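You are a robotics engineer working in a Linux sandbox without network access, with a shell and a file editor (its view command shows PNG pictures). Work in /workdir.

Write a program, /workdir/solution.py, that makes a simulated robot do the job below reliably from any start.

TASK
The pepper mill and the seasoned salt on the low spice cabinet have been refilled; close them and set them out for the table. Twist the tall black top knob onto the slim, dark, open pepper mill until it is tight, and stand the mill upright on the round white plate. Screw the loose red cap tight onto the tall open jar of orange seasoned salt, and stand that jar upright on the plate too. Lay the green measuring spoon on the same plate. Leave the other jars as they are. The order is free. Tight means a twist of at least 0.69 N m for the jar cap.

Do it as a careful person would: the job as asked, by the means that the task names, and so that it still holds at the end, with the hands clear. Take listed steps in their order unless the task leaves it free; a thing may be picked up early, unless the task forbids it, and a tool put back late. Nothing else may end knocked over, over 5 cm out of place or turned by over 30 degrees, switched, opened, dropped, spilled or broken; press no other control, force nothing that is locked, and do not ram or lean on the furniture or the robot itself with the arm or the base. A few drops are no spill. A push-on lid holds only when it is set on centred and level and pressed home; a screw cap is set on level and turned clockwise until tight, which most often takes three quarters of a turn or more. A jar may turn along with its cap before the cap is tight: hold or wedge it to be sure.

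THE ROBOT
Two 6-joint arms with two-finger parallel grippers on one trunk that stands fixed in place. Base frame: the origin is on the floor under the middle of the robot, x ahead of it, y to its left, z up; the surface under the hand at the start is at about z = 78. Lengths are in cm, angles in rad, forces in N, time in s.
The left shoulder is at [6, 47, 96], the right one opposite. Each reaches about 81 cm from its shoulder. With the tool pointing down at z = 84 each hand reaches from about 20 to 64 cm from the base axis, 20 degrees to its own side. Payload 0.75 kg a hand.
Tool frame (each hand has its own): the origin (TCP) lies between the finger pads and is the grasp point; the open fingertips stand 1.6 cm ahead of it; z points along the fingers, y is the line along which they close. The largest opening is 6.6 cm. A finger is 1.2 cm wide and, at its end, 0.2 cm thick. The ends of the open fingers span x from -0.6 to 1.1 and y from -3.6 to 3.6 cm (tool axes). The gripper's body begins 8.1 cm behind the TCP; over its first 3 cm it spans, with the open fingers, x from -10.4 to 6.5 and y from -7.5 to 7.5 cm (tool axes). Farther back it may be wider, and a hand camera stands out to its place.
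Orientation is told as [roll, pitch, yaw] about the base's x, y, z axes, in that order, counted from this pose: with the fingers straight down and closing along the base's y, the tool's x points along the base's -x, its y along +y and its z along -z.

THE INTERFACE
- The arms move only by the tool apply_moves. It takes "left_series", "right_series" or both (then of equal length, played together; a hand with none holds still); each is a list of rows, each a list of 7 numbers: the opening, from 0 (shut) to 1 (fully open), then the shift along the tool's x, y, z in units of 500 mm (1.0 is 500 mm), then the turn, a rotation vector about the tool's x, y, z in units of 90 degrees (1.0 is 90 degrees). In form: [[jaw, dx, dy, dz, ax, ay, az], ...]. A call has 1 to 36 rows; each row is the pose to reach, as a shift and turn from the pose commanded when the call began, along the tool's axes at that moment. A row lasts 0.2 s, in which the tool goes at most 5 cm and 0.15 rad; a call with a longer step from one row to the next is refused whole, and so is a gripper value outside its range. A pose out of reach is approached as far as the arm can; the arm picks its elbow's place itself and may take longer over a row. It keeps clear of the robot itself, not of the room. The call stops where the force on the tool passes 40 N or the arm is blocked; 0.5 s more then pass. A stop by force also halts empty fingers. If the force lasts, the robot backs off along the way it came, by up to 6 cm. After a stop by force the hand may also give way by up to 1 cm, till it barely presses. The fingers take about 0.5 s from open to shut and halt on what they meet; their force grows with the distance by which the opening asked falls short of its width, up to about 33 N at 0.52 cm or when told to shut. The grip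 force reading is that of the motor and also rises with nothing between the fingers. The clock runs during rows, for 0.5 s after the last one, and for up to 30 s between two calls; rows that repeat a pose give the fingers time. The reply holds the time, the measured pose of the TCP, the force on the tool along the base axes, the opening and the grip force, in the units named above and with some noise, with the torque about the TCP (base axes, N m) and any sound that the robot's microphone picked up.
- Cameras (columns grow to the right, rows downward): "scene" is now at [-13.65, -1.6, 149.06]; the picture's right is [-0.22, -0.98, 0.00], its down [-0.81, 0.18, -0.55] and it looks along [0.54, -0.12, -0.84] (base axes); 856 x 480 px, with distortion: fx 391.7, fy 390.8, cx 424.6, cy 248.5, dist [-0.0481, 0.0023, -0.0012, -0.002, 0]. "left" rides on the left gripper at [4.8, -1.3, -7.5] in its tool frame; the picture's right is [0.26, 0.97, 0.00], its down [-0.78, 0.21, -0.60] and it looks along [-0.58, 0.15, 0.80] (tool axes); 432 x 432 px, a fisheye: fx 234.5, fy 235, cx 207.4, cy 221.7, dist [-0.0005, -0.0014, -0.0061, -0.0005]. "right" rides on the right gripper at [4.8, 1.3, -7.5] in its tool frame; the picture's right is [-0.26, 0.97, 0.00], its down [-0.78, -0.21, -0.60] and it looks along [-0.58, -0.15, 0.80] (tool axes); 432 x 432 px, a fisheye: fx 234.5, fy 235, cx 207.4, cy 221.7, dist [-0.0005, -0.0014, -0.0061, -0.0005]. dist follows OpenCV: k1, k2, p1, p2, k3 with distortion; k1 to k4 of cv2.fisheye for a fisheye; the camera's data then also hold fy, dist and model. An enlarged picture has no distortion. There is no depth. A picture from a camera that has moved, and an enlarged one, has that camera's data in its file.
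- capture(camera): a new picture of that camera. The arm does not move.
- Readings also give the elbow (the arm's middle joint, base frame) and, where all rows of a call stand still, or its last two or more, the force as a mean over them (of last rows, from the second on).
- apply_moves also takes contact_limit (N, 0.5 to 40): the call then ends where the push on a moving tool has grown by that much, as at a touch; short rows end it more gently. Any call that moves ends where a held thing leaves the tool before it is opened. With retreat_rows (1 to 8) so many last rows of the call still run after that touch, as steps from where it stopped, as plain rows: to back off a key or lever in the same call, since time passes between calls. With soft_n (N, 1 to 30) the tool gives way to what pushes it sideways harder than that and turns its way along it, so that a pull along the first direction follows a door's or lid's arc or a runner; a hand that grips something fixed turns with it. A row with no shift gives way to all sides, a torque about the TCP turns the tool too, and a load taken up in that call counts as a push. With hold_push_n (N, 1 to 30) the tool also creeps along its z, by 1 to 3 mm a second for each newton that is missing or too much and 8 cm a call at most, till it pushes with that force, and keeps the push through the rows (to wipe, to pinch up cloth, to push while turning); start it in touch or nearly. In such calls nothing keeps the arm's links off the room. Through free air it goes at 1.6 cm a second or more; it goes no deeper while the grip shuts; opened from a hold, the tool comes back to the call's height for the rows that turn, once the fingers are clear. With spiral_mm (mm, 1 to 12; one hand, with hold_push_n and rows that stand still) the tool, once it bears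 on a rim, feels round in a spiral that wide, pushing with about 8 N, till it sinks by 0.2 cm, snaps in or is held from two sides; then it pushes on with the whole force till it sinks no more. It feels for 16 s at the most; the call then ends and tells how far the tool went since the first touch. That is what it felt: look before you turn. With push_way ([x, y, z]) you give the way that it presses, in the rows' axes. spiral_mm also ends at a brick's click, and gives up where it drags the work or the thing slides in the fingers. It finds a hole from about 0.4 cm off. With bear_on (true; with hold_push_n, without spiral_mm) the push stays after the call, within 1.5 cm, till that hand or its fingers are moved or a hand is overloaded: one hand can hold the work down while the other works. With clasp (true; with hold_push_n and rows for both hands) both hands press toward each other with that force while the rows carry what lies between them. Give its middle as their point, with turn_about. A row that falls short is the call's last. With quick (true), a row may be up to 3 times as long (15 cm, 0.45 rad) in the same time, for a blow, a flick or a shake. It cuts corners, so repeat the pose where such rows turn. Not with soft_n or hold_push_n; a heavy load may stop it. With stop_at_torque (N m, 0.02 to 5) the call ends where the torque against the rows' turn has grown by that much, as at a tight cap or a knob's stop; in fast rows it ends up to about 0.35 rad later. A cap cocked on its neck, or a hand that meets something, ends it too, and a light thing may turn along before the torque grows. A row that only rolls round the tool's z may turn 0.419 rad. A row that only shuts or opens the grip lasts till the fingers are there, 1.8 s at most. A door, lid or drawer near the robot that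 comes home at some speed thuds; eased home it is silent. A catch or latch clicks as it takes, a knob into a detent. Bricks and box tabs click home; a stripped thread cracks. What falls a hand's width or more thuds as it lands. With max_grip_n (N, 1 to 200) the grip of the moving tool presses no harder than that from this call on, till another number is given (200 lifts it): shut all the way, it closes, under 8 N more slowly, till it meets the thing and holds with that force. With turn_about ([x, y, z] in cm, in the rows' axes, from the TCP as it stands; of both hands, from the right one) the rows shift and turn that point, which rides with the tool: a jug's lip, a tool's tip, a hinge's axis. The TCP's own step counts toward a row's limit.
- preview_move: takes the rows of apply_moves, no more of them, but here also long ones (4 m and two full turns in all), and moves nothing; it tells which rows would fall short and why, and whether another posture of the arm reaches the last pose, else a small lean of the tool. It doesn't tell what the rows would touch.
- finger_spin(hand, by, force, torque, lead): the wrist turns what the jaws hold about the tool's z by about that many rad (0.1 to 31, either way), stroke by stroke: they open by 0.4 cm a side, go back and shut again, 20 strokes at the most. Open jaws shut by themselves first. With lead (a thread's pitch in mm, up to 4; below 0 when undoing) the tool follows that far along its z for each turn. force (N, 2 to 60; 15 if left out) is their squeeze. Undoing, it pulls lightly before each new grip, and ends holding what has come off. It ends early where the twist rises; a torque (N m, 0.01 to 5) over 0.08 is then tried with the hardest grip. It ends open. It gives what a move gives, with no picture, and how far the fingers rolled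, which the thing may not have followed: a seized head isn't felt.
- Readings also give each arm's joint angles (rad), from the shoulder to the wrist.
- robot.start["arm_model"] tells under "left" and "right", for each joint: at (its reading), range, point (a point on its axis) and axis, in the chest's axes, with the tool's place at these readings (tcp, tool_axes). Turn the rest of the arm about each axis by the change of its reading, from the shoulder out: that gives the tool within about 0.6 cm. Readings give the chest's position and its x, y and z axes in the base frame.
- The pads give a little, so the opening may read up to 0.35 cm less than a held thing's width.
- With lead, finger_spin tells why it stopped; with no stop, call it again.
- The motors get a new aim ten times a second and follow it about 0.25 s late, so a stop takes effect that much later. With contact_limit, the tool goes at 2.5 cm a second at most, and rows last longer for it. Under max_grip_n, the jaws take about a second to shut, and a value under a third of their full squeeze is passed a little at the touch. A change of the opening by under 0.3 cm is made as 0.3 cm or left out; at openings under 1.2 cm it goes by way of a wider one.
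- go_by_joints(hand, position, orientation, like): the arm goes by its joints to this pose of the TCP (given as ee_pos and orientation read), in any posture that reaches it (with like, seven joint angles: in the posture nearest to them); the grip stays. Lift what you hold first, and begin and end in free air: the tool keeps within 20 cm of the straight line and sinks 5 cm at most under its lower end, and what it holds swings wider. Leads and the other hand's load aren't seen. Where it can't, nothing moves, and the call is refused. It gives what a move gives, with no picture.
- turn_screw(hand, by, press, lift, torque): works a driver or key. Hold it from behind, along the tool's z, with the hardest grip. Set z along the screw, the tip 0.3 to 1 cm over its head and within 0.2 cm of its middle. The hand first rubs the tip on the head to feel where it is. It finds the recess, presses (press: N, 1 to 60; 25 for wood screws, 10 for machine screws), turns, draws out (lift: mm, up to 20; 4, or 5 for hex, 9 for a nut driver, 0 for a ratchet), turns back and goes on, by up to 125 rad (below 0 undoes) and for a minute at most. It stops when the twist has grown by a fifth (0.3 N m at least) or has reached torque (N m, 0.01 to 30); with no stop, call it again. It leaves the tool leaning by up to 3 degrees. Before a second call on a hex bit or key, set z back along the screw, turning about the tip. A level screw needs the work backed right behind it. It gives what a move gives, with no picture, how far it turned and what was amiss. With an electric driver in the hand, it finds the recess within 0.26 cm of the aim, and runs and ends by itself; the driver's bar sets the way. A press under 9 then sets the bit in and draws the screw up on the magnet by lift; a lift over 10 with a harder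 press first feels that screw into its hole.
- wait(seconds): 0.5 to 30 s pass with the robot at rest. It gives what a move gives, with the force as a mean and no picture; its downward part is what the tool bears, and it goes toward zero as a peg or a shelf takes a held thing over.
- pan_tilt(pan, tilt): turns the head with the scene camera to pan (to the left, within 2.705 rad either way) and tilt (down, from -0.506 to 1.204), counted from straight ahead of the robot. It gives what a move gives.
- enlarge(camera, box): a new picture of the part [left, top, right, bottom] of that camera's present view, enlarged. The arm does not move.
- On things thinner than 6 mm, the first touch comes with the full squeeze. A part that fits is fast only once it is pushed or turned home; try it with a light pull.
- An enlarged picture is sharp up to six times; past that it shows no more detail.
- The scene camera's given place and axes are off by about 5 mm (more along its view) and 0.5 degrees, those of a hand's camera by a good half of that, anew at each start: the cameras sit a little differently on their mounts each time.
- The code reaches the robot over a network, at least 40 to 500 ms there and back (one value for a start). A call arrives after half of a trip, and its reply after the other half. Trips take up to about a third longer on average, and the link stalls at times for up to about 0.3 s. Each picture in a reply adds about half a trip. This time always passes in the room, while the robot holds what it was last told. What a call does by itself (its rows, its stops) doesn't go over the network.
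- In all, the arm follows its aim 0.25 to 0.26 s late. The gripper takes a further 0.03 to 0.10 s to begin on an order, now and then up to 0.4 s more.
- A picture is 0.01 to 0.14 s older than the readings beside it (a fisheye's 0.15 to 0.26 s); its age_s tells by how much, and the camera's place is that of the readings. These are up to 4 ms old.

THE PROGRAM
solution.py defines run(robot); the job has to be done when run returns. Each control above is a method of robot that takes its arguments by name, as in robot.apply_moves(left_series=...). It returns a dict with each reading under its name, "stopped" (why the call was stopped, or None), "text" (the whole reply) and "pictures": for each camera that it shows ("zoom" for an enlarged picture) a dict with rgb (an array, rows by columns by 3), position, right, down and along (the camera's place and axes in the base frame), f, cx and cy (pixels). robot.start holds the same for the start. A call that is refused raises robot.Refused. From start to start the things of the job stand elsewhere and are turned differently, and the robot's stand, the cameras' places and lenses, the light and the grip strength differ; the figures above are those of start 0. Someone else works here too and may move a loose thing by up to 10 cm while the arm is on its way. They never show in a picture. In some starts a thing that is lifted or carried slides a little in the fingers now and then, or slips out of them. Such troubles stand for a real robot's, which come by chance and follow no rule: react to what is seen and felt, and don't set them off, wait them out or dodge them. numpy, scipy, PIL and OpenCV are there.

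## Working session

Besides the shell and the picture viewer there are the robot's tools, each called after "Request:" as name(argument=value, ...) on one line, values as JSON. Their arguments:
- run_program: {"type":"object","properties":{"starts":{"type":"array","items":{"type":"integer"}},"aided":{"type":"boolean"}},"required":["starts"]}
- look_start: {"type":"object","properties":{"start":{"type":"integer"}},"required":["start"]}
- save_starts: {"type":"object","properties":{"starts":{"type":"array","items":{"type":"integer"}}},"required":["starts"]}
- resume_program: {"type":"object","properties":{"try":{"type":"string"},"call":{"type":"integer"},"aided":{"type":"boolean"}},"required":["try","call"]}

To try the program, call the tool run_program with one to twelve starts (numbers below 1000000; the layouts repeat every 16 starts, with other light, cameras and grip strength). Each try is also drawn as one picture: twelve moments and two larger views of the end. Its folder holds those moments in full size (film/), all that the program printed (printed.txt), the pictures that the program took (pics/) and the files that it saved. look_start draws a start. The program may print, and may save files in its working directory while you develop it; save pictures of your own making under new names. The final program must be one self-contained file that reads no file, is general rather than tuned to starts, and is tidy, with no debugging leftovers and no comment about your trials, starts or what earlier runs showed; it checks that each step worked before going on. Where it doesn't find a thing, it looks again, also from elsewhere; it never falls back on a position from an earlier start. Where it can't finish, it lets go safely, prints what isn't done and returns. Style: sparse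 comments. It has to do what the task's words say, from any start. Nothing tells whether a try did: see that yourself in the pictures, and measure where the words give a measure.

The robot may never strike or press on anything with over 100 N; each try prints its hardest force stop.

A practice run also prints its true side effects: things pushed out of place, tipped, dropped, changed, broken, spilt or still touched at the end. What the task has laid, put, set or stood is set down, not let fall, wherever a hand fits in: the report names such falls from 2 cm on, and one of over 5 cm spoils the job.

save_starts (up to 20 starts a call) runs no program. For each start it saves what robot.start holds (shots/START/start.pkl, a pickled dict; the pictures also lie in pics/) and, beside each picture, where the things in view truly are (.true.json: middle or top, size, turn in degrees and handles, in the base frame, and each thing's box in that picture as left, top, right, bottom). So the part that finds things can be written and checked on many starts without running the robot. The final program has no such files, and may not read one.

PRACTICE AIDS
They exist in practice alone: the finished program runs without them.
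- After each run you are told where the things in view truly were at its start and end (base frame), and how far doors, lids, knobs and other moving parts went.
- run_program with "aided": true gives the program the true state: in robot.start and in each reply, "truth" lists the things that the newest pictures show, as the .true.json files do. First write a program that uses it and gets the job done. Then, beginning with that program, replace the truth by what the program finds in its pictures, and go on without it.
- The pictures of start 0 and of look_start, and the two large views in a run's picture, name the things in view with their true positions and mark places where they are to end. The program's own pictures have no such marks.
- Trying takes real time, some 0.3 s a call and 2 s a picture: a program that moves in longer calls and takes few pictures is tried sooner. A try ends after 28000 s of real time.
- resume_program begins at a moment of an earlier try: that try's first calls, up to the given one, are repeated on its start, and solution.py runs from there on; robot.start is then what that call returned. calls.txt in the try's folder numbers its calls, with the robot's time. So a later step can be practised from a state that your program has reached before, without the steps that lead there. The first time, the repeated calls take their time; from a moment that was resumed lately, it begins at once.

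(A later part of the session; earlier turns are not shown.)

```bash
cd /workdir && wc -l src/*.py dev/*.py && cat build.sh && cat src/a_base.py src/b_rig.py
```

```text
  279 src/a_base.py
  218 src/b_rig.py
   33 src/c_body.py
  222 src/d_see.py
  129 src/e_world.py
  114 src/f_plan.py
  163 src/g_look.py
   70 src/h_job.py
    1 dev/cal13.py
   41 dev/cam.py
   28 dev/common.py
   27 dev/dbg.py
   13 dev/e1.py
   34 dev/e2.py
   21 dev/e3.py
   26 dev/e4.py
   22 dev/e5.py
   14 dev/e6.py
   39 dev/e7.py
   23 dev/kin.py
   40 dev/lib0.py
   57 dev/t1.py
   27 dev/t10.py
   18 dev/t11.py
   33 dev/t12.py
   10 dev/t13.py
   21 dev/t14.py
   12 dev/t15.py
   16 dev/t16.py
   35 dev/t2.py
   31 dev/t3.py
   21 dev/t4.py
   15 dev/t5.py
   13 dev/t6.py
    4 dev/t7.py
   15 dev/t8.py
    3 dev/t9.py
   29 dev/util.py
 1917 total
#!/bin/bash
# build.sh [experiment file | final]
cd /workdir
if [ "$1" = final ]; then cat src/[a-z]_*.py | grep -v '#dbg' > solution.py
elif [ -n "$1" ]; then cat src/[a-y]_*.py dev/dbg.py $1 > solution.py
else cat src/[a-z]_*.py dev/dbg.py dev/wrap.py > solution.py; fi
python3 -m py_compile solution.py
"""Cap the pepper mill and the salt jar, and set them out on the plate with the spoon.

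Lengths are in cm, angles in rad. A pose is (position, 3x3 matrix of the tool's axes).
"""
import copy

import cv2
import numpy as np
from scipy import ndimage
from scipy.optimize import least_squares
from scipy.sparse.csgraph import dijkstra
from scipy.spatial.transform import Rotation

TABLE = 78.0
UP = np.array([0.0, 0.0, 1.0])
DEG = np.pi / 180


class Trouble(Exception):
    """A step did not work out."""


# ---------------------------------------------------------------- geometry

def norm(v):
    return np.linalg.norm(v, axis=-1)


def unit(v):
    v = np.asarray(v, float)
    return v / (norm(v)[..., None] + 1e-12)


def rot(v):
    return cv2.Rodrigues(np.asarray(v, float))[0]


def rotvec(R):
    return Rotation.from_matrix(R).as_rotvec()


def rx(a):
    c, s = np.cos(a), np.sin(a)
    return np.array([[1, 0, 0], [0, c, -s], [0, s, c]])


def ry(a):
    c, s = np.cos(a), np.sin(a)
    return np.array([[c, 0, s], [0, 1, 0], [-s, 0, c]])


def rz(a):
    c, s = np.cos(a), np.sin(a)
    return np.array([[c, -s, 0], [s, c, 0], [0, 0, 1]])


def heading(a):
    return np.array([np.cos(a), np.sin(a), 0.0])


def bearing(v):
    return np.arctan2(v[1], v[0])


def wrap(a):
    return (a + np.pi) % (2 * np.pi) - np.pi


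def at_height(p, z):
    return np.array([p[0], p[1], z], float)


def angle_between(a, b):
    return np.arccos(np.clip(unit(a) @ unit(b), -1, 1))


def turn_onto(a, b):
    return rot(unit(np.cross(a, b)) * angle_between(a, b))


def blend(a, b, t):
    return a[0] + t * (b[0] - a[0]), a[1] @ rot(t * rotvec(a[1].T @ b[1]))


def shifted(pose, by):
    return pose[0] + by, pose[1]


def backed(pose, by):
    return shifted(pose, -by * pose[1][:, 2])


def turned(pose, R, about):
    return about + R @ (pose[0] - about), R @ pose[1]


def compose(a, b):
    return a[0] + a[1] @ b[0], a[1] @ b[1]


def invert(a):
    return -a[1].T @ a[0], a[1].T


# -------------------------------------------------------------- kinematics

SIDE = {"left": -1, "right": 1}
UPPER_ARM = np.array([5.955, 0.0, 30.0])
FOREARM = 30.0
HAND = 19.975
FLANGE = np.array([[0.0, 0, 1], [0, 1, 0], [-1, 0, 0]])
Q_LOW = np.array([-2.9, -1.7, 0.68, -1.5, -1.7, -2.9])
Q_HIGH = np.array([2.9, 1.12, 2.9, 1.5, 2.08, 2.9])


def tool_axes(yaw, pitch=np.pi / 2, roll=0.0):
    """Fingers pointing along the heading yaw and down by pitch."""
    return rz(yaw) @ ry(pitch) @ rx(roll) @ FLANGE


def shoulder(side):
    return np.array([6.0, -47.0 * SIDE[side], 96.0])


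def forward(side, q):
    """Pose of the tool and place of the elbow."""
    s = SIDE[side]
    upper = rz(s * q[0]) @ ry(q[1])
    elbow = shoulder(side) + upper @ UPPER_ARM
    fore = upper @ ry(q[2] - np.pi / 2)
    R = fore @ rx(s * q[3]) @ ry(q[4]) @ rx(s * q[5]) @ FLANGE
    return elbow + FOREARM * fore[:, 0] + HAND * R[:, 2], R, elbow


def inverse(side, pose):
    """Joint angles with the elbow up and the forearm rolled least, or None out of reach."""
    s, (p, R) = SIDE[side], pose
    d = p - HAND * R[:, 2] - shoulder(side)
    span, upper = norm(d), norm(UPPER_ARM)
    if not 8 < span < upper + FOREARM - 0.01:
        return None
    crook = np.arctan2(UPPER_ARM[0], UPPER_ARM[2])
    lift = np.arccos(d[2] / span) - crook - np.arccos((upper ** 2 + span ** 2 - FOREARM ** 2) / (2 * upper * span))
    bend = np.pi + crook - np.arccos((upper ** 2 + FOREARM ** 2 - span ** 2) / (2 * upper * FOREARM))
    M = (rz(bearing(d)) @ ry(lift + bend - np.pi / 2)).T @ R @ FLANGE.T
    g = 1.0 if M[2, 0] <= 0 else -1.0
    return np.array([s * bearing(d), lift, bend, s * np.arctan2(g * M[1, 0], -g * M[2, 0]),
                     g * np.arccos(np.clip(M[0, 0], -1, 1)), s * np.arctan2(g * M[0, 1], g * M[0, 2])])


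# ----------------------------------------------------------------- cameras

class View:
    """A picture with its lens and pose."""

    def __init__(self, picture):
        self.rgb = picture["rgb"]
        self.p = np.array(picture["position"], float)
        u, _, vt = np.linalg.svd(np.array([picture["right"], picture["down"], picture["along"]], float).T)
        self.R = u @ vt
        self.f = np.array([picture["f"], picture.get("fy", picture["f"])])
        self.c = np.array([picture["cx"], picture["cy"]])
        self.model = picture.get("model")
        self.k = np.array(picture.get("dist", np.zeros(5)), float)

    def posed(self, p, R):
        other = copy.copy(self)
        other.p, other.R = p, R
        return other

    def _stretch(self, t):
        t2, k = np.minimum(t * t, 1.6), self.k
        return 1 + t2 * (k[0] + t2 * (k[1] + t2 * (k[2] + t2 * k[3])))

    def project(self, points):
        d = (np.asarray(points, float) - self.p) @ self.R
        if self.model == "fisheye":
            r = np.hypot(d[..., 0], d[..., 1]) + 1e-9
            t = np.arctan2(r, d[..., 2])
            return d[..., :2] * (t * self._stretch(t) / r)[..., None] * self.f + self.c
        xy = d[..., :2] / np.maximum(d[..., 2:], 1e-3)
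        if self.model:
            x, y = xy[..., 0], xy[..., 1]
            r2, (k1, k2, p1, p2, k3) = np.minimum(x * x + y * y, 3), self.k
            m = 1 + r2 * (k1 + r2 * (k2 + r2 * k3))
            xy = np.stack([x * m + 2 * p1 * x * y + p2 * (r2 + 2 * x * x),
                           y * m + p1 * (r2 + 2 * y * y) + 2 * p2 * x * y], -1)
        return xy * self.f + self.c

    def rays(self, pixels):
        xy = (np.asarray(pixels, float) - self.c) / self.f
        if self.model == "fisheye":
            r = t = norm(xy) + 1e-9
            for _ in range(6):
                t = r / self._stretch(t)
            d = np.concatenate([xy * (np.sin(t) / r)[..., None], np.cos(t)[..., None]], -1)
        else:
            if self.model:
                xy = cv2.undistortPoints(xy.reshape(-1, 1, 2), np.eye(3), self.k).reshape(xy.shape)
            d = unit(np.concatenate([xy, np.ones(xy.shape[:-1] + (1,))], -1))
        return d @ self.R.T

    def hit(self, pixels, z):
        d = self.rays(pixels)
        return self.p + d * ((z - self.p[2]) / d[..., 2])[..., None]

    def inside(self, pixels, margin=2):
        h, w = self.rgb.shape[:2]
        ok = (pixels >= margin).all(-1) & (pixels[..., 0] < w - margin) & (pixels[..., 1] < h - margin)
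        return ok & (norm(pixels - self.c) < self.f[0]) if self.model == "fisheye" else ok


def sample(image, pixels):
    uv = np.asarray(pixels, np.float32)
    flat = uv if uv.ndim == 3 else uv.reshape(1, -1, 2)
    out = cv2.remap(image, flat[..., 0], flat[..., 1], cv2.INTER_LINEAR, borderValue=0)
    return out.reshape(uv.shape[:-1] + image.shape[2:])


# ---------------------------------------- locating a camera by the top's grain

CELL = 0.1
GRID = np.stack(np.meshgrid(np.arange(17, 72, CELL), np.arange(-48, 34, CELL), [TABLE], indexing="ij"), -1)[:, :, 0]


def grain(view):
    """The view laid flat on the cabinet top: its fine pattern, and where that may be the top."""
    pixels = view.project(GRID)
    rgb = sample(view.rgb, pixels).astype(np.float32)
    grey = np.log(rgb.mean(2) + 5)
    fine = cv2.GaussianBlur(grey, (0, 0), 1.0) - cv2.GaussianBlur(grey, (0, 0), 4)
    smooth = cv2.GaussianBlur(rgb, (0, 0), 1.5)
    ok = view.inside(pixels) & (np.ptp(smooth, axis=2) < 0.35 * smooth.max(2)) & (np.abs(fine) < 0.25)
    ok = cv2.erode(ok.astype(np.uint8), np.ones((7, 7))) > 0
    return (ok * fine / np.sqrt(cv2.GaussianBlur(fine * fine * ok, (0, 0), 6) + 1e-4)).astype(np.float32), ok


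def match_grain(view, chart, search, half):
    """Pairs of a pixel of the view and the point of the chart that looks the same."""
    pattern, ok = grain(view)
    padded = cv2.copyMakeBorder(chart, *[search] * 4, cv2.BORDER_CONSTANT, value=0)
    seen, found = [], []
    for i in range(half, GRID.shape[0] - half, 22):
        for j in range(half, GRID.shape[1] - half, 22):
            patch = np.s_[i - half:i + half, j - half:j + half]
            if not ok[i, j] or ok[patch].mean() < 0.85 or unit(view.p - GRID[i, j])[2] < 0.45:
                continue
            window = padded[i - half:i + half + 2 * search, j - half:j + half + 2 * search]
            m = cv2.matchTemplate(window, pattern[patch], cv2.TM_CCORR) / (2 * half) ** 2
            _, best, _, (b, a) = cv2.minMaxLoc(m)
            if best > 0.27 and 0 < a < 2 * search and 0 < b < 2 * search:
                da = (m[a - 1, b] - m[a + 1, b]) / (2 * (m[a - 1, b] - 2 * best + m[a + 1, b]))
                db = (m[a, b - 1] - m[a, b + 1]) / (2 * (m[a, b - 1] - 2 * best + m[a, b + 1]))
                seen.append(GRID[i, j] - [CELL / 2, CELL / 2, 0])
                found.append(seen[-1] + CELL * np.array([a + da - search, b + db - search, 0]))
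    return view.project(np.reshape(seen, (-1, 3))), np.reshape(found, (-1, 3))


def locate(view, chart):
    """Rays in the camera's axes and the chart points they meet, or None."""
    for search, half in ((50, 20), (10, 16), (4, 16)):
        pixels, points = match_grain(view, chart, search, half)
        if len(points) < 12:
            return None
        if search > 10:
            rays = view.rays(pixels) @ view.R
            good = cv2.solvePnPRansac(points - view.p, rays[:, :2] / rays[:, 2:], np.eye(3), None,
                                      reprojectionError=0.012, iterationsCount=500, flags=cv2.SOLVEPNP_AP3P)[3]
            if good is None or len(good) < 8:
                return None
            pixels, points = pixels[good[:, 0]], points[good[:, 0]]
        fit = least_squares(lambda x: (view.posed(view.p + x[:3], rot(x[3:]) @ view.R).project(points) - pixels).ravel(),
                            np.zeros(6), loss="cauchy", f_scale=1.0)
        view = view.posed(view.p + fit.x[:3], rot(fit.x[3:]) @ view.R)
    good = np.flatnonzero(norm(fit.fun.reshape(-1, 2)) < 0.8)
    if len(good) < 25:
        return None
    good = good[::len(good) // 90 + 1]
    return view.rays(pixels[good]) @ view.R, points[good]


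# ------------------------------------------------------------- the robot

FULL_OPENING = 6.6
ARM_SPREAD = np.array([2 * DEG] * 6 + [0.3] * 3 + [0.4 * DEG] * 3 + [0.15, 0.15, 0.25] + [0.15 * DEG] * 3)
HEAD_SPREAD = np.array([0.5, 0.5, 1.2] + [0.6 * DEG] * 3)


def true_joints(side, q, errors):
    """Joint readings corrected for their zero and for the sag under the arm's weight."""
    p, R, elbow = forward(side, q)
    out, base = heading(SIDE[side] * q[0]), shoulder(side)
    wrist = p - HAND * R[:, 2]
    hand = 0.07 * (0.5 * (p + wrist) - wrist) @ out
    fore = hand + 0.11 * (wrist - elbow) @ out
    sag = errors[15:18] * [fore + 0.19 * (elbow - base) @ out - 6, fore - 3, hand * np.cos(q[3])]
    return q + errors[:6] + [0, sag[0], sag[1], 0, sag[2], 0]


def true_camera(side, q, view, errors):
    p0, R0, _ = forward(side, q)
    p, R, _ = forward(side, true_joints(side, q, errors))
    return p + errors[12:15] + R @ (R0.T @ (view.p - p0) + errors[6:9]), R @ rot(errors[9:12]) @ R0.T @ view.R


class Arm:
    """One arm, moved by true poses; it allows for the errors of its readings and for friction."""

    def __init__(self, rig, side):
        self.rig, self.side = rig, side
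        self.errors = np.zeros(len(ARM_SPREAD))
        self.opening = FULL_OPENING
        self.load = None
        self.lag = {1: np.array([1, 3, 5, 3, 2, 2]) / 1e3, -1: np.array([-3, -24, -8, 0, -4, -2]) / 1e3}
        self.commanded = self.q

    def reading(self, name):
        return self.rig.readings[f"{self.side}_{name}"]

    @property
    def q(self):
        return np.delete(self.reading("joint angles"), 2)

    @property
    def partner(self):
        return next(arm for arm in self.rig.arms.values() if arm is not self)

    @property
    def balls(self):
        return arm_balls(self, self.q, hand_balls(self.side, self.reading("opening")))

    def pose_at(self, q):
        p, R, _ = forward(self.side, true_joints(self.side, q, self.errors))
        return p + self.errors[12:15], R

    @property
    def pose(self):
        return self.pose_at(self.q)

    def joints(self, pose):
        """The readings at which the tool truly has this pose, or None."""
        q = inverse(self.side, shifted(pose, -self.errors[12:15]))
        if q is None:
            return None
        q = 2 * q - true_joints(self.side, q, self.errors)
        return q if (q > Q_LOW).all() and (q < Q_HIGH).all() else None

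    def between(self, a, b, step):
        (p0, R0, _), (p1, R1, _) = forward(self.side, a), forward(self.side, b)
        n = int(max(norm(p1 - p0) / step, np.abs(b - a).sum() / (0.06 * step + 0.03),
                    norm(rotvec(R0.T @ R1)) / 0.09)) + 1
        return [a + (b - a) * (i + 1) / n for i in range(n)]

    def line(self, start, end, step=2.0):
        n = int(max(norm(end[0] - start[0]) / step, norm(rotvec(start[1].T @ end[1])) / 0.2)) + 1
        path = [self.joints(blend(start, end, (i + 1) / n)) for i in range(n)]
        return None if any(q is None for q in path) else path

    def send(self, aims, **options):
        """Play joint aims as rows; gives the reason for a stop, or None."""
        p0, R0, _ = forward(self.side, self.commanded)
        rows = []
        for q in aims:
            p, R, _ = forward(self.side, q)
            rows.append([self.opening / FULL_OPENING, *(R0.T @ (p - p0) / 50), *(rotvec(R0.T @ R) / (np.pi / 2))])
        reply = self.rig.call("apply_moves", **{f"{self.side}_series": np.round(rows, 6).tolist()}, **options)
        self.commanded = self.q if reply["stopped"] else aims[-1]
        return reply["stopped"]

    def follow(self, path, step=2.5, settle=2, **options):
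        """Go through these joint readings, each joint led by the lag it shows in its direction."""
        fine, last = [], self.q
        for q in path:
            fine += self.between(last, q, step)
            last = q
        lead, way, last, aims = self.commanded - self.q, np.zeros(6), self.q, []
        start = last
        for q in fine:
            for sign, pick in ((1, np.maximum), (-1, np.minimum)):
                going = sign * (q - last) > 0.0012
                lead = np.where(going, pick(lead, self.lag[sign]) if len(fine) < 3 else self.lag[sign], lead)
                way = np.where(going, np.where(way * sign > 0, way, 0) + q - last, way)
            aims.append(q + lead)
            last = q
        for i in range(0, len(aims), 32):
            part = aims[i:i + 32]
            stopped = self.send(part + part[-1:] * (settle if i + 32 >= len(aims) else 0), **options)
            if stopped:
                return stopped
        lag = self.commanded - self.q
        if settle and np.abs(self.q - last).max() < 0.02:
            for sign in (1, -1):
                self.lag[sign] = np.where(sign * way > 0.012, 0.4 * self.lag[sign] + 0.6 * lag, self.lag[sign])
        return None

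    def go(self, pose, step=2.0, **options):
        path = self.line(self.pose, pose, step)
        if path is None:
            raise Trouble(f"the {self.side} hand can't reach {np.round(pose[0], 1)}")
        return self.follow(path, step, **options)

    def miss(self, pose):
        p, R = self.pose
        return max(norm(pose[0] - p), 10 * norm(rotvec(R.T @ pose[1])))

    def reach(self, pose, step=2.0, within=0.12):
        """Go to a pose in free air and correct until the readings agree."""
        for _ in range(5):
            if self.go(pose, step):
                raise Trouble(f"the {self.side} arm was stopped")
            if self.miss(pose) < within:
                break

    def jaws(self, opening, force=200):
        self.opening = min(opening, FULL_OPENING)
        self.send([self.commanded] * 3, max_grip_n=force)
        return self.reading("opening")


class Rig:
    """The robot with both arms and its cameras, calibrated against the cabinet top."""

    def __init__(self, robot):
        self.robot = robot
        self.readings = robot.start
        self.arms = {side: Arm(self, side) for side in SIDE}
        self.head = np.zeros(6)
        self.scene = self.chart = None
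        self.sightings = []

    def call(self, name, **arguments):
        reply = getattr(self.robot, name)(**arguments)
        if "left_ee_pos" in reply:
            self.readings = reply
        return reply

    def true_scene(self, view, head=None):
        head = self.head if head is None else head
        return view.posed(view.p + view.R @ head[:3], view.R @ rot(head[3:]))

    def aim_head(self, pan, tilt):
        self.call("pan_tilt", pan=pan, tilt=tilt)
        self.scene = View(self.call("capture", camera="scene")["pictures"]["scene"])

    def zoom(self, point, times):
        """An enlarged scene picture round a point, as the camera gives it."""
        h, w = self.scene.rgb.shape[:2]
        half = np.array([w, h]) / (2 * times)
        centre = np.clip(self.true_scene(self.scene).project(point), half, [w, h] - half)
        box = [int(round(v)) for v in (*(centre - half), *(centre + half))]
        return View(self.call("enlarge", camera="scene", box=box)["pictures"]["zoom"])

    def make_chart(self, views):
        self.chart, self.chart_view = np.zeros(GRID.shape[:2], np.float32), views[0]
        for view in views:
            pattern, ok = grain(view)
            self.chart[ok] = pattern[ok]

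    def hand_picture(self, arm):
        self.call("wait", seconds=0.5)
        return View(self.call("capture", camera=arm.side)["pictures"][arm.side]), arm.q

    def sight(self, arm, view, q):
        """Keep what a hand's picture tells about that arm's errors."""
        pairs = locate(view, self.chart)
        if pairs is not None:
            rays, points = pairs
            self.sightings.append((arm.side, q, view, rays, (points - self.chart_view.p) @ self.chart_view.R))
        return pairs is not None

    def calibrate(self):
        n = len(ARM_SPREAD)
        spread = np.r_[HEAD_SPREAD, ARM_SPREAD, ARM_SPREAD]
        place = {"left": slice(6, 6 + n), "right": slice(6 + n, 6 + 2 * n)}

        def misfit(x, sighting):
            side, q, view, rays, chart_rays = sighting
            scene = self.true_scene(self.chart_view, x[:6])
            d = chart_rays @ scene.R.T
            p, R = true_camera(side, q, view, x[place[side]])
            seen = unit((scene.p + d * (TABLE - scene.p[2]) / d[:, 2:] - p) @ R)
            return (seen - rays).ravel() * 3000 / np.sqrt(len(rays))

        x = np.r_[self.head, self.arms["left"].errors, self.arms["right"].errors]
        for _ in range(3):
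            H, g = np.diag(spread ** -2.0), x / spread ** 2
            for sighting in self.sightings:
                r = misfit(x, sighting)
                J = np.zeros((len(r), len(x)))
                for i in np.r_[0:6, place[sighting[0]]]:
                    J[:, i] = (misfit(x + 1e-5 * (np.arange(len(x)) == i), sighting) - r) / 1e-5
                H, g = H + J.T @ J, g + J.T @ r
            x = x - np.linalg.solve(H, g)
        self.head = x[:6]
        for side, arm in self.arms.items():
            arm.errors = x[place[side]]
        return [norm(misfit(x, s)) for s in self.sightings]
```

```bash
cd /workdir && cat src/c_body.py src/d_see.py src/e_world.py
```

```text
# ------------------------------------------------- the robot's body as balls

DECK_TOP, DECK_FRONT = 83.3, 18.2
FINGER_BALLS = [(0.25, 0.2, 1.2, 0.5), (0.2, 0.5, 0.1, 0.7), (0.5, 0.95, -1.4, 0.85), (-0.5, 0.95, -1.4, 0.85),
                (1.0, 1.45, -3.1, 1.1), (-1.0, 1.45, -3.1, 1.1), (1.6, 1.7, -5.1, 1.2), (-1.6, 1.7, -5.1, 1.2),
                (0.0, 1.7, -5.1, 1.2), (1.0, 1.7, -7.0, 1.2), (-1.0, 1.7, -7.0, 1.2)]
PALM_BALLS = ([(x, y, -8.8, 1.5) for x in (-1, 1) for y in np.linspace(-6.4, 6.4, 7)]
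              + [(x, y, z, 1.8) for x, z in ((-9.7, -11.1), (-7.6, -12.2)) for y in (-1.1, 1.1)]
              + [(-5.0, 0, -12.5, 1.5), (-1.2, 0, -12, 3.0), (0, 0, -15.5, 3.8), (0, 0, -19, 3.8)])
N_FINGER_BALLS = 2 * len(FINGER_BALLS)


def hand_balls(side, opening):
    """Rows of centre and radius in the tool's axes: the fingers first, the camera last."""
    fingers = [(x, s * (opening / 2 + y), z, r) for x, y, z, r in FINGER_BALLS for s in (-1, 1)]
    return np.array(fingers + PALM_BALLS + [(3.3, 1.3 * SIDE[side], -8.7, 0.7), (5.4, 1.3 * SIDE[side], -8.3, 1.3)])


def placed(pose, balls):
    return np.c_[pose[0] + balls[:, :3] @ pose[1].T, balls[:, 3]]


def rod(a, b, radii):
    return np.c_[np.linspace(a, b, len(radii)), radii]


def arm_balls(arm, q, hand):
    pose, elbow = arm.pose_at(q), forward(arm.side, q)[2]
    wrist = pose[0] - HAND * pose[1][:, 2]
    return np.vstack([placed(pose, hand), rod(wrist, elbow, [3.6, 3.6, 3.6, 3.5, 3.3, 3, 3, 3, 3.5, 4.5]),
                      rod(elbow, shoulder(arm.side), [4.5] * 6)])


# ------------------------------------------------------------------- seeing

def ramp(x, low, high):
    return np.clip((x - low) / (high - low), 0, 1)


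TOP_SAMPLES = GRID[70:430:6, 300:700:6].reshape(-1, 3)


class Sight:
    """A view with its colour classes and with what hides parts of it."""

    def __init__(self, view, balls=()):
        self.view = view
        self.rgb = cv2.GaussianBlur(view.rgb.astype(np.float32), (0, 0), 0.8)
        hue, sat, value = cv2.split(cv2.cvtColor(self.rgb + 3, cv2.COLOR_RGB2HSV))
        hue = (hue + 180) % 360 - 180
        self.depth = np.full(hue.shape, 1e3, np.float32)
        self.hide(balls)
        pixels = view.project(TOP_SAMPLES)
        top = sample(value, pixels)[self.shows(TOP_SAMPLES, pixels) & (sample(sat, pixels) < 0.3)]
        light = np.log(value / (np.percentile(top, 40) if len(top) > 40 else np.median(value)))
        self.maps = {"red": ramp(hue, -28, -18) * ramp(hue, 8, 4) * ramp(sat, 0.35, 0.55) * ramp(value, 25, 45),
                     "orange": ramp(hue, 3, 7) * ramp(hue, 30, 24) * ramp(sat, 0.33, 0.5) * ramp(value, 25, 45),
                     "green": ramp(hue, 62, 70) * ramp(hue, 130, 115) * ramp(sat, 0.3, 0.5),
                     "dark": np.clip(-light / 0.55, 0, 3),
                     "pale": ramp(light, 0.05, 0.4) * ramp(sat, 0.3, 0.2)}

    def hide(self, balls):
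        ring = np.linspace(0, 2 * np.pi, 16, endpoint=False)
        for *centre, radius in sorted(balls, key=lambda ball: -norm(ball[:3] - self.view.p)):
            away = centre - self.view.p
            if norm(away) > 1.1 * radius and away @ self.view.R[:, 2] > radius * (self.view.model != "fisheye"):
                u = unit(np.cross(away, self.view.R[:, 1]))
                edge = centre + radius * (np.outer(np.cos(ring), u) + np.outer(np.sin(ring), np.cross(unit(away), u)))
                outline = np.clip(self.view.project(edge), -3000, 3000).astype(np.int32)
                cv2.fillConvexPoly(self.depth, outline, float(norm(away) - radius / 2))

    def behind(self, balls):
        other = copy.copy(self)
        other.depth = self.depth.copy()
        other.hide(balls)
        return other

    def shows(self, points, pixels):
        eye = self.view.p
        rise = (DECK_TOP - points[..., 2]) / (eye[2] - points[..., 2] + 1e-9)
        behind_deck = (0 < rise) & (rise < 1) & (points[..., 0] + rise * (eye[0] - points[..., 0]) < DECK_FRONT + 0.5)
        at = np.clip(pixels, 0, np.array(self.depth.shape[::-1]) - 1).astype(int)
        return self.view.inside(pixels, 4) & ~behind_deck & (self.depth[at[..., 1], at[..., 0]] > norm(points - eye))


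def bare_top(view):
    """The pixels that have the colour and the even grain of the cabinet top."""
    rgb, samples = np.log(view.rgb.astype(np.float32) + 8), view.project(TOP_SAMPLES)
    tone = cv2.GaussianBlur(rgb, (0, 0), 1.5) - np.median(sample(rgb, samples), 0)
    fine = cv2.GaussianBlur(rgb.mean(2), (0, 0), 1.0) - cv2.GaussianBlur(rgb.mean(2), (0, 0), 3)
    gx, gy = cv2.Sobel(fine, -1, 1, 0), cv2.Sobel(fine, -1, 0, 1)
    a, b, c = (cv2.GaussianBlur(v, (0, 0), 3.5) for v in (gx * gx, gx * gy, gy * gy))
    weak, strong = (a + c) / 2 - np.hypot((a - c) / 2, b), (a + c) / 2 + np.hypot((a - c) / 2, b)
    usual = np.median(sample(weak, samples))
    bare = (np.ptp(tone, axis=2) < 0.22) & (tone.mean(2) < 0.55) & (weak > 0.3 * usual) & (strong < 5 * usual)
    return cv2.morphologyEx(bare.astype(np.uint8), cv2.MORPH_OPEN, np.ones((7, 7)))


class Drum:
    """A round part of a thing with the colour of its outline; rims tells which rims bound that colour."""

    def __init__(self, colour, radius, low, high, rims="solid", points=24):
        self.colour, self.radius, self.low, self.high, self.rims, self.points = colour, radius, low, high, rims, points

    def raised(self, by):
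        return Drum(self.colour, self.radius, self.low + by, self.high + by, self.rims, self.points)

    def outline(self, feet, R, eye):
        """For each foot: points of the outline, its direction, the way out, and which points count."""
        axis = R[:, 2]
        height = (eye - feet) @ axis
        toward = eye - feet - height[:, None] * axis
        u = unit(toward)[:, None]
        v = np.cross(axis, u)
        graze = np.arccos(np.minimum(self.radius / (norm(toward) + 1e-9), 1))[:, None]
        feet, pieces = feet[:, None], []
        count = int((self.high - self.low) / 0.45)
        for sign in (-1, 1) if count else ():
            out = (np.cos(graze)[..., None] * u + sign * np.sin(graze)[..., None] * v).repeat(count, 1)
            along = np.linspace(self.low, self.high, count + 2)[1:-1, None] * axis
            pieces.append((feet + along + self.radius * out, 0 * out + axis, out, (graze > 0.3).repeat(count, 1)))
        turn = wrap(np.arange(self.points) * 2 * np.pi / self.points + 0.1)
        out = np.cos(turn)[:, None] * u + np.sin(turn)[:, None] * v
        facing, away = np.abs(turn) < graze - 0.15, np.abs(turn) > graze + 0.1
        for level, sign in {"none": (), "top": ((self.high, 1),)}.get(self.rims, ((self.low, -1), (self.high, 1))):
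            end_seen = (sign * (height - level) > 0)[:, None]
            counts = facing if self.rims == "band" else np.where(end_seen, away, facing)
            way = np.where((counts & away)[..., None], out, sign * axis) + 0.3 * (self.rims != "band") * (out + sign * axis)
            pieces.append((feet + level * axis + self.radius * out, np.cross(axis, out), way, counts))
        return [np.concatenate(piece, 1) for piece in zip(*pieces)]

    def middle(self, feet, R, eye):
        centre = feet + R[:, 2] * (self.low + self.high) / 2
        toward = eye - centre
        return centre + self.radius * (self.rims == "band") * unit(toward - np.outer(toward @ R[:, 2], R[:, 2]))


class Flat:
    """A flat part of a thing, given by one side of its outline: x, half width, height."""

    def __init__(self, colour, side):
        self.colour = colour
        side = np.array(side, float)
        self.spine = side[len(side) // 2] * [1, 0, 1]
        along = np.gradient(side, axis=0)
        self.points, self.along = np.vstack([side, side * [1, -1, 1]]), unit(np.vstack([along, along * [1, -1, 1]]))
        self.out = np.cross(UP, self.along) * np.repeat([1, -1], len(side))[:, None]

    def outline(self, feet, R, eye):
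        points = feet[:, None] + self.points @ R.T
        return points, 0 * points + self.along @ R.T, 0 * points + self.out @ R.T, np.ones(points.shape[:2], bool)

    def middle(self, feet, R, eye):
        return feet + R @ self.spine


def outline_in(sight, part, feet, R):
    """The outline in the picture: points, pixels, outward normals, pixels to a cm, and which are in sight."""
    view = sight.view
    points, along, out, counts = part.outline(feet, R, view.p)
    pixels = view.project(points)
    tangent = view.project(points + 0.05 * along) - pixels
    normal = unit(tangent[..., ::-1] * [1, -1])
    normal *= np.sign((normal * (view.project(points + 0.05 * out) - pixels)).sum(-1))[..., None]
    scale = view.f[0] / norm(points - view.p)
    return points, pixels, normal, scale, counts & (norm(tangent) > 0.012 * scale) & sight.shows(points, pixels)


def likeness(sights, parts, feet, R, reach=0.3):
    """How well the colours along the outlines bear out the thing at each foot, from 0 to 1."""
    total, seen = np.zeros(len(feet)), np.zeros(len(feet))
    for sight in sights:
        for part in parts:
            _, pixels, normal, scale, ok = outline_in(sight, part, feet, R)
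            step = normal * (reach * scale)[..., None]
            colour = sight.maps[part.colour]
            weight = ok * np.minimum(scale / 8, 1)
            total += (weight * np.clip(sample(colour, pixels - step) - sample(colour, pixels + step), -1, 1)).sum(1)
            seen += weight.sum(1)
    return total / (seen + 10)


def search(sights, parts, spots, turns):
    """The likeliest poses with the foot at one of the spots and one of the (turn, offset) pairs."""
    found = []
    for R, offset in turns:
        feet = spots + offset
        votes, seen = np.zeros(len(feet)), np.zeros(len(feet))
        for sight in sights:
            middle = parts[0].middle(feet, R, sight.view.p)
            pixels = sight.view.project(middle)
            shown = sight.shows(middle, pixels)
            votes += shown * (sample(sight.maps[parts[0].colour], pixels) > 0.6)
            seen += shown
        feet = feet[np.argsort(-votes / (seen + 0.5))[:min(4000, ((votes > 0) & (votes > 0.25 * seen)).sum())]]
        if len(feet):
            scores = likeness(sights, parts, feet, R)
            found.append((scores.max(), (feet[scores.argmax()], R)))
    return sorted(found, key=lambda one: -one[0])


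def edges(sight, part, pose, reach):
    """Outline points with the edges found near them: point, normal, edge pixel, scale; and how many were sought."""
    points, pixels, normal, scale, ok = (a[0] for a in outline_in(sight, part, pose[0][None], pose[1]))
    points, pixels, normal, scale = points[ok], pixels[ok], normal[ok], scale[ok]
    if not len(points):
        return points, normal, pixels, scale, 0
    n = int(max(reach * scale.mean(), 2.5) * 2)
    steps = np.arange(-n - 5, n + 6) / 2
    line = pixels[:, None] + normal[:, None] * steps[:, None]
    rgb, colour = sample(sight.rgb, line), sample(sight.maps[part.colour], line)
    jump = norm(rgb[:, 6:-4] - rgb[:, 4:-6])
    drop = np.clip(colour[:, :-10] - colour[:, 10:], 0, 1)
    best = (jump * drop * np.exp(-0.5 * (2 * steps[5:-5] / n) ** 2)).argmax(1)
    rows = np.arange(len(best))
    for _ in range(3):
        near = np.clip(best[:, None] + [-1, 0, 1], 0, 2 * n)
        best = near[rows, jump[rows[:, None], near].argmax(1)]
    a, b, c = (jump[rows, np.clip(best + k, 0, 2 * n)] for k in (-1, 0, 1))
    good = (drop[rows, best] > 0.25) & (b > 3) & (b >= a) & (b >= c) & (best > 0) & (best < 2 * n)
    at = steps[5:-5][best] + 0.25 * (a - c) / (a - 2 * b + c - 1e-6)
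    return points[good], normal[good], (pixels + normal * at[:, None])[good], scale[good], len(points)


def fit(sights, parts, pose, loose, axes=np.eye(3), reach=0.6, about=0.0):
    """Refine a pose by the edges. loose: how far it may shift along and turn about the axes, pivoting
    at the height about. Gives the pose, the share of its outline found, and how much of that is in sight."""
    pivot, x = pose[0] + about * pose[1][:, 2], np.zeros(6)

    def moved(x):
        turn = rot(axes @ (x[3:] * loose[3:]))
        return pivot + axes @ (x[:3] * loose[:3]) + turn @ (pose[0] - pivot), turn @ pose[1]

    for span in (reach, reach, 0.6 * reach, 0.25, 0.15):
        now, found, sought = moved(x), [], 0
        for sight in sights:
            for part in parts:
                points, normal, edge, scale, count = edges(sight, part, now, span)
                found.append((sight.view, (points - now[0]) @ now[1], normal, edge, scale))
                sought += count

        def misfit(x):
            p, R = moved(x)
            return np.concatenate([((view.project(p + body @ R.T) - edge) * normal).sum(1) / np.hypot(0.05 * scale, 0.5)
                                   for view, body, normal, edge, scale in found])

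        for _ in range(4):
            r = misfit(x)
            J = np.stack([(misfit(x + 1e-3 * e) - r) / 1e-3 for e in np.eye(6)], 1)
            w = 0.3 / (1 + (r * 0.15 / span) ** 2)
            x = x - np.linalg.solve(J.T * w @ J + np.eye(6), J.T @ (w * r) + x)
    count = int((np.abs(misfit(x)) < 2).sum())
    return moved(x), count / (sought + 5), sought


# --------------------------------------------------------------- the things

def spoon_side():
    handle = [(x, 0.61 - 0.044 * x) for x in np.arange(-5.6, 3, 0.6)]
    bowl = [(4.62 - 1.4 * np.cos(a), 1.4 * np.sin(a)) for a in np.linspace(0.8, 3.0, 7)]
    return [(x, y, 0.8 + 0.11 * x) for x, y in [(-6.1, 0.15), (-6.1, 0.55)] + handle + bowl]


class Thing:
    """Something of the job. Its pose is that of the middle of its foot, with z along its axis."""

    def __init__(self, name, radius, height, parts, marks=()):
        self.name, self.radius, self.height = name, radius, height
        self.body, self.marks = parts, list(marks)
        self.pose = self.top = self.hand = self.grip = None
        self.tight = False

    @property
    def parts(self):
        return self.body + ([part.raised(self.seat) for part in self.top.body] if self.top else self.marks)

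    @property
    def balls(self):
        if isinstance(self.body[0], Flat):
            return rod([-5.3, 0, 0.3], [4.6, 0, 0.8], [0.9] * 9 + [1.5])
        count = int(self.height / self.radius * 1.5) + 1
        low = min(self.radius, self.height / 2)
        return rod(low * UP, (self.height - low) * UP, [self.radius * 1.05] * count)

    @property
    def upright(self):
        return self.pose[1][2, 2] > np.cos(12 * DEG)

    def distance(self, points):
        local = (points - self.pose[0]) @ self.pose[1]
        if isinstance(self.body[0], Flat):
            return (norm(local[..., None, :] - self.balls[:, :3]) - self.balls[:, 3]).min(-1)
        side, end = norm(local[..., :2]) - self.radius, np.abs(local[..., 2] - self.height / 2) - self.height / 2 - 0.2
        return np.hypot(np.maximum(side, 0), np.maximum(end, 0)) + np.minimum(np.maximum(side, end), 0)


class Vessel(Thing):
    """A jar for a screw top. seat: height of the top's lower rim when on. waist: where to hold it."""

    def __init__(self, name, radius, height, parts, marks, seat, waist):
        super().__init__(name, radius, height, parts, marks)
        self.seat, self.waist = seat, waist


PLATE_PROFILE = ([0, 6, 8, 13.5], [0.55, 0.6, 1.6, 2.55])
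SPOTS = GRID[30:480:4, 80:780:4].reshape(-1, 3)
FLOOR_STEP = 0.5
FLOOR = np.stack(np.meshgrid(np.arange(16, 82, FLOOR_STEP), np.arange(-56, 38, FLOOR_STEP), [TABLE], indexing="ij"), -1)[:, :, 0]
TALLEST = 22.0


class World:
    """What stands where, and how much room that leaves."""

    def __init__(self):
        self.plate = Thing("plate", 13.5, 2.5, [Drum("pale", 13.48, 2.5, 2.5, points=60)])
        self.jar = Vessel("salt jar", 2.82, 16.8, [Drum("orange", 2.84, 3.5, 10.5, "none")],
                          [Drum("pale", 2.22, 16.8, 16.8)], 14.9, 8.5)
        self.mill = Vessel("pepper mill", 1.88, 12.4, [Drum("red", 1.89, 6.15, 7.39, "band")],
                           [Drum("dark", 1.65, 8.5, 8.77, "top")], 9.2, 6.3)
        self.cap = Thing("red cap", 2.53, 2.3, [Drum("red", 2.525, 0.07, 2.26)])
        self.knob = Thing("knob", 1.665, 3.6, [Drum("dark", 1.665, 0.1, 3.5)])
        self.spoon = Thing("spoon", 0.57, 1.5, [Flat("green", spoon_side())])
        self.things = [self.plate, self.jar, self.mill, self.cap, self.knob, self.spoon]
        self.edge, self.back = np.zeros(FLOOR.shape[:2], np.float32), 70.0
        self.expect_anything()

    def expect_anything(self):
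        self.clutter = np.zeros(FLOOR.shape[:2], np.float32)

    def standing(self, but=()):
        return [t for t in self.things if t.pose is not None and not t.hand and t is not self.plate and t not in but]

    def balls(self, but=()):
        return [ball for t in self.standing(but) if t is not self.spoon for ball in placed(t.pose, t.balls)]

    def ground(self, points, widen=0.0):
        """Height of the cabinet top or the plate under these points."""
        if self.plate.pose is None:
            return TABLE + 0 * points[..., 0]
        out = norm(points[..., :2] - self.plate.pose[0][:2])
        return TABLE + (out < self.plate.radius + widen) * np.interp(out + widen, *PLATE_PROFILE)

    def lookup(self, field, points):
        cells = (points[..., :2] - FLOOR[0, 0, :2]) / FLOOR_STEP
        inside = np.clip(cells, 0, np.array(field.shape) - 1)
        return sample(field, inside[..., ::-1]), norm(cells - inside) * FLOOR_STEP

    def map_clutter(self, view):
        """Find the extent of the cabinet top, and the places on it that aren't seen to be free."""
        bare = bare_top(view)
        pixels = view.project(FLOOR)
        labels = ndimage.label((sample(bare, pixels) > 0) & Sight(view).shows(FLOOR, pixels))[0]
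        cells = np.argwhere(labels == np.bincount(labels[labels > 0]).argmax())
        top = cv2.fillConvexPoly(np.zeros(labels.shape, np.uint8), cv2.convexHull(cells[:, ::-1].astype(np.int32)), 1)
        self.edge = (ndimage.distance_transform_edt(np.pad(top, 1))[1:-1, 1:-1] * FLOOR_STEP).astype(np.float32)
        self.back = FLOOR[..., 0][self.edge > 0].max()
        for thing in self.things:
            if thing.pose is not None:
                balls = rod(0 * UP, 2.5 * UP, [15.5] * 2) if thing is self.plate else thing.balls + [0, 0, 0, 2.0]
                flat = [1, 1, 0] if thing is self.plate else 1
                hull = placed(thing.pose, balls)[:, None, :3] + balls[:, 3, None, None] * BALL_POINTS * flat
                cv2.fillConvexPoly(bare, cv2.convexHull(view.project(hull.reshape(-1, 3)).astype(np.int32)), 1)
        taken = self.edge > 1
        for height in (0, 1, 2, 3):
            taken &= sample(bare, view.project(FLOOR + height * UP)) == 0
        taken = ndimage.binary_opening(taken, np.ones((5, 5)))
        self.clutter = (ndimage.distance_transform_edt(~taken) * FLOOR_STEP).astype(np.float32)

    def room(self, balls, but=()):
        """For each ball, the room it has beyond a safe margin: from the ground, and from all else."""
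        p, r = balls[..., :3], balls[..., 3]
        x, z = p[..., 0], p[..., 2]
        near, beyond = self.lookup(self.clutter, p)
        gaps = [np.hypot(np.hypot(near, beyond), np.maximum(z - TABLE - TALLEST, 0)) - 0.7,
                np.hypot(np.maximum(x - DECK_FRONT, 0), np.maximum(z - DECK_TOP, 0)) - 1.0,
                np.minimum(self.back - 2 - x, np.hypot(np.maximum(self.back - 12 - x, 0), np.maximum(TABLE + 20 - z, 0))) - 1.0]
        gaps += [thing.distance(p) - 0.8 for thing in self.standing(but)]
        return z - self.ground(p, r / 2) - r - 0.7, np.min(gaps, 0) - r


BALL_POINTS = unit([(x, y, z) for x in range(-2, 3) for y in range(-2, 3) for z in range(-2, 3) if x or y or z])
```

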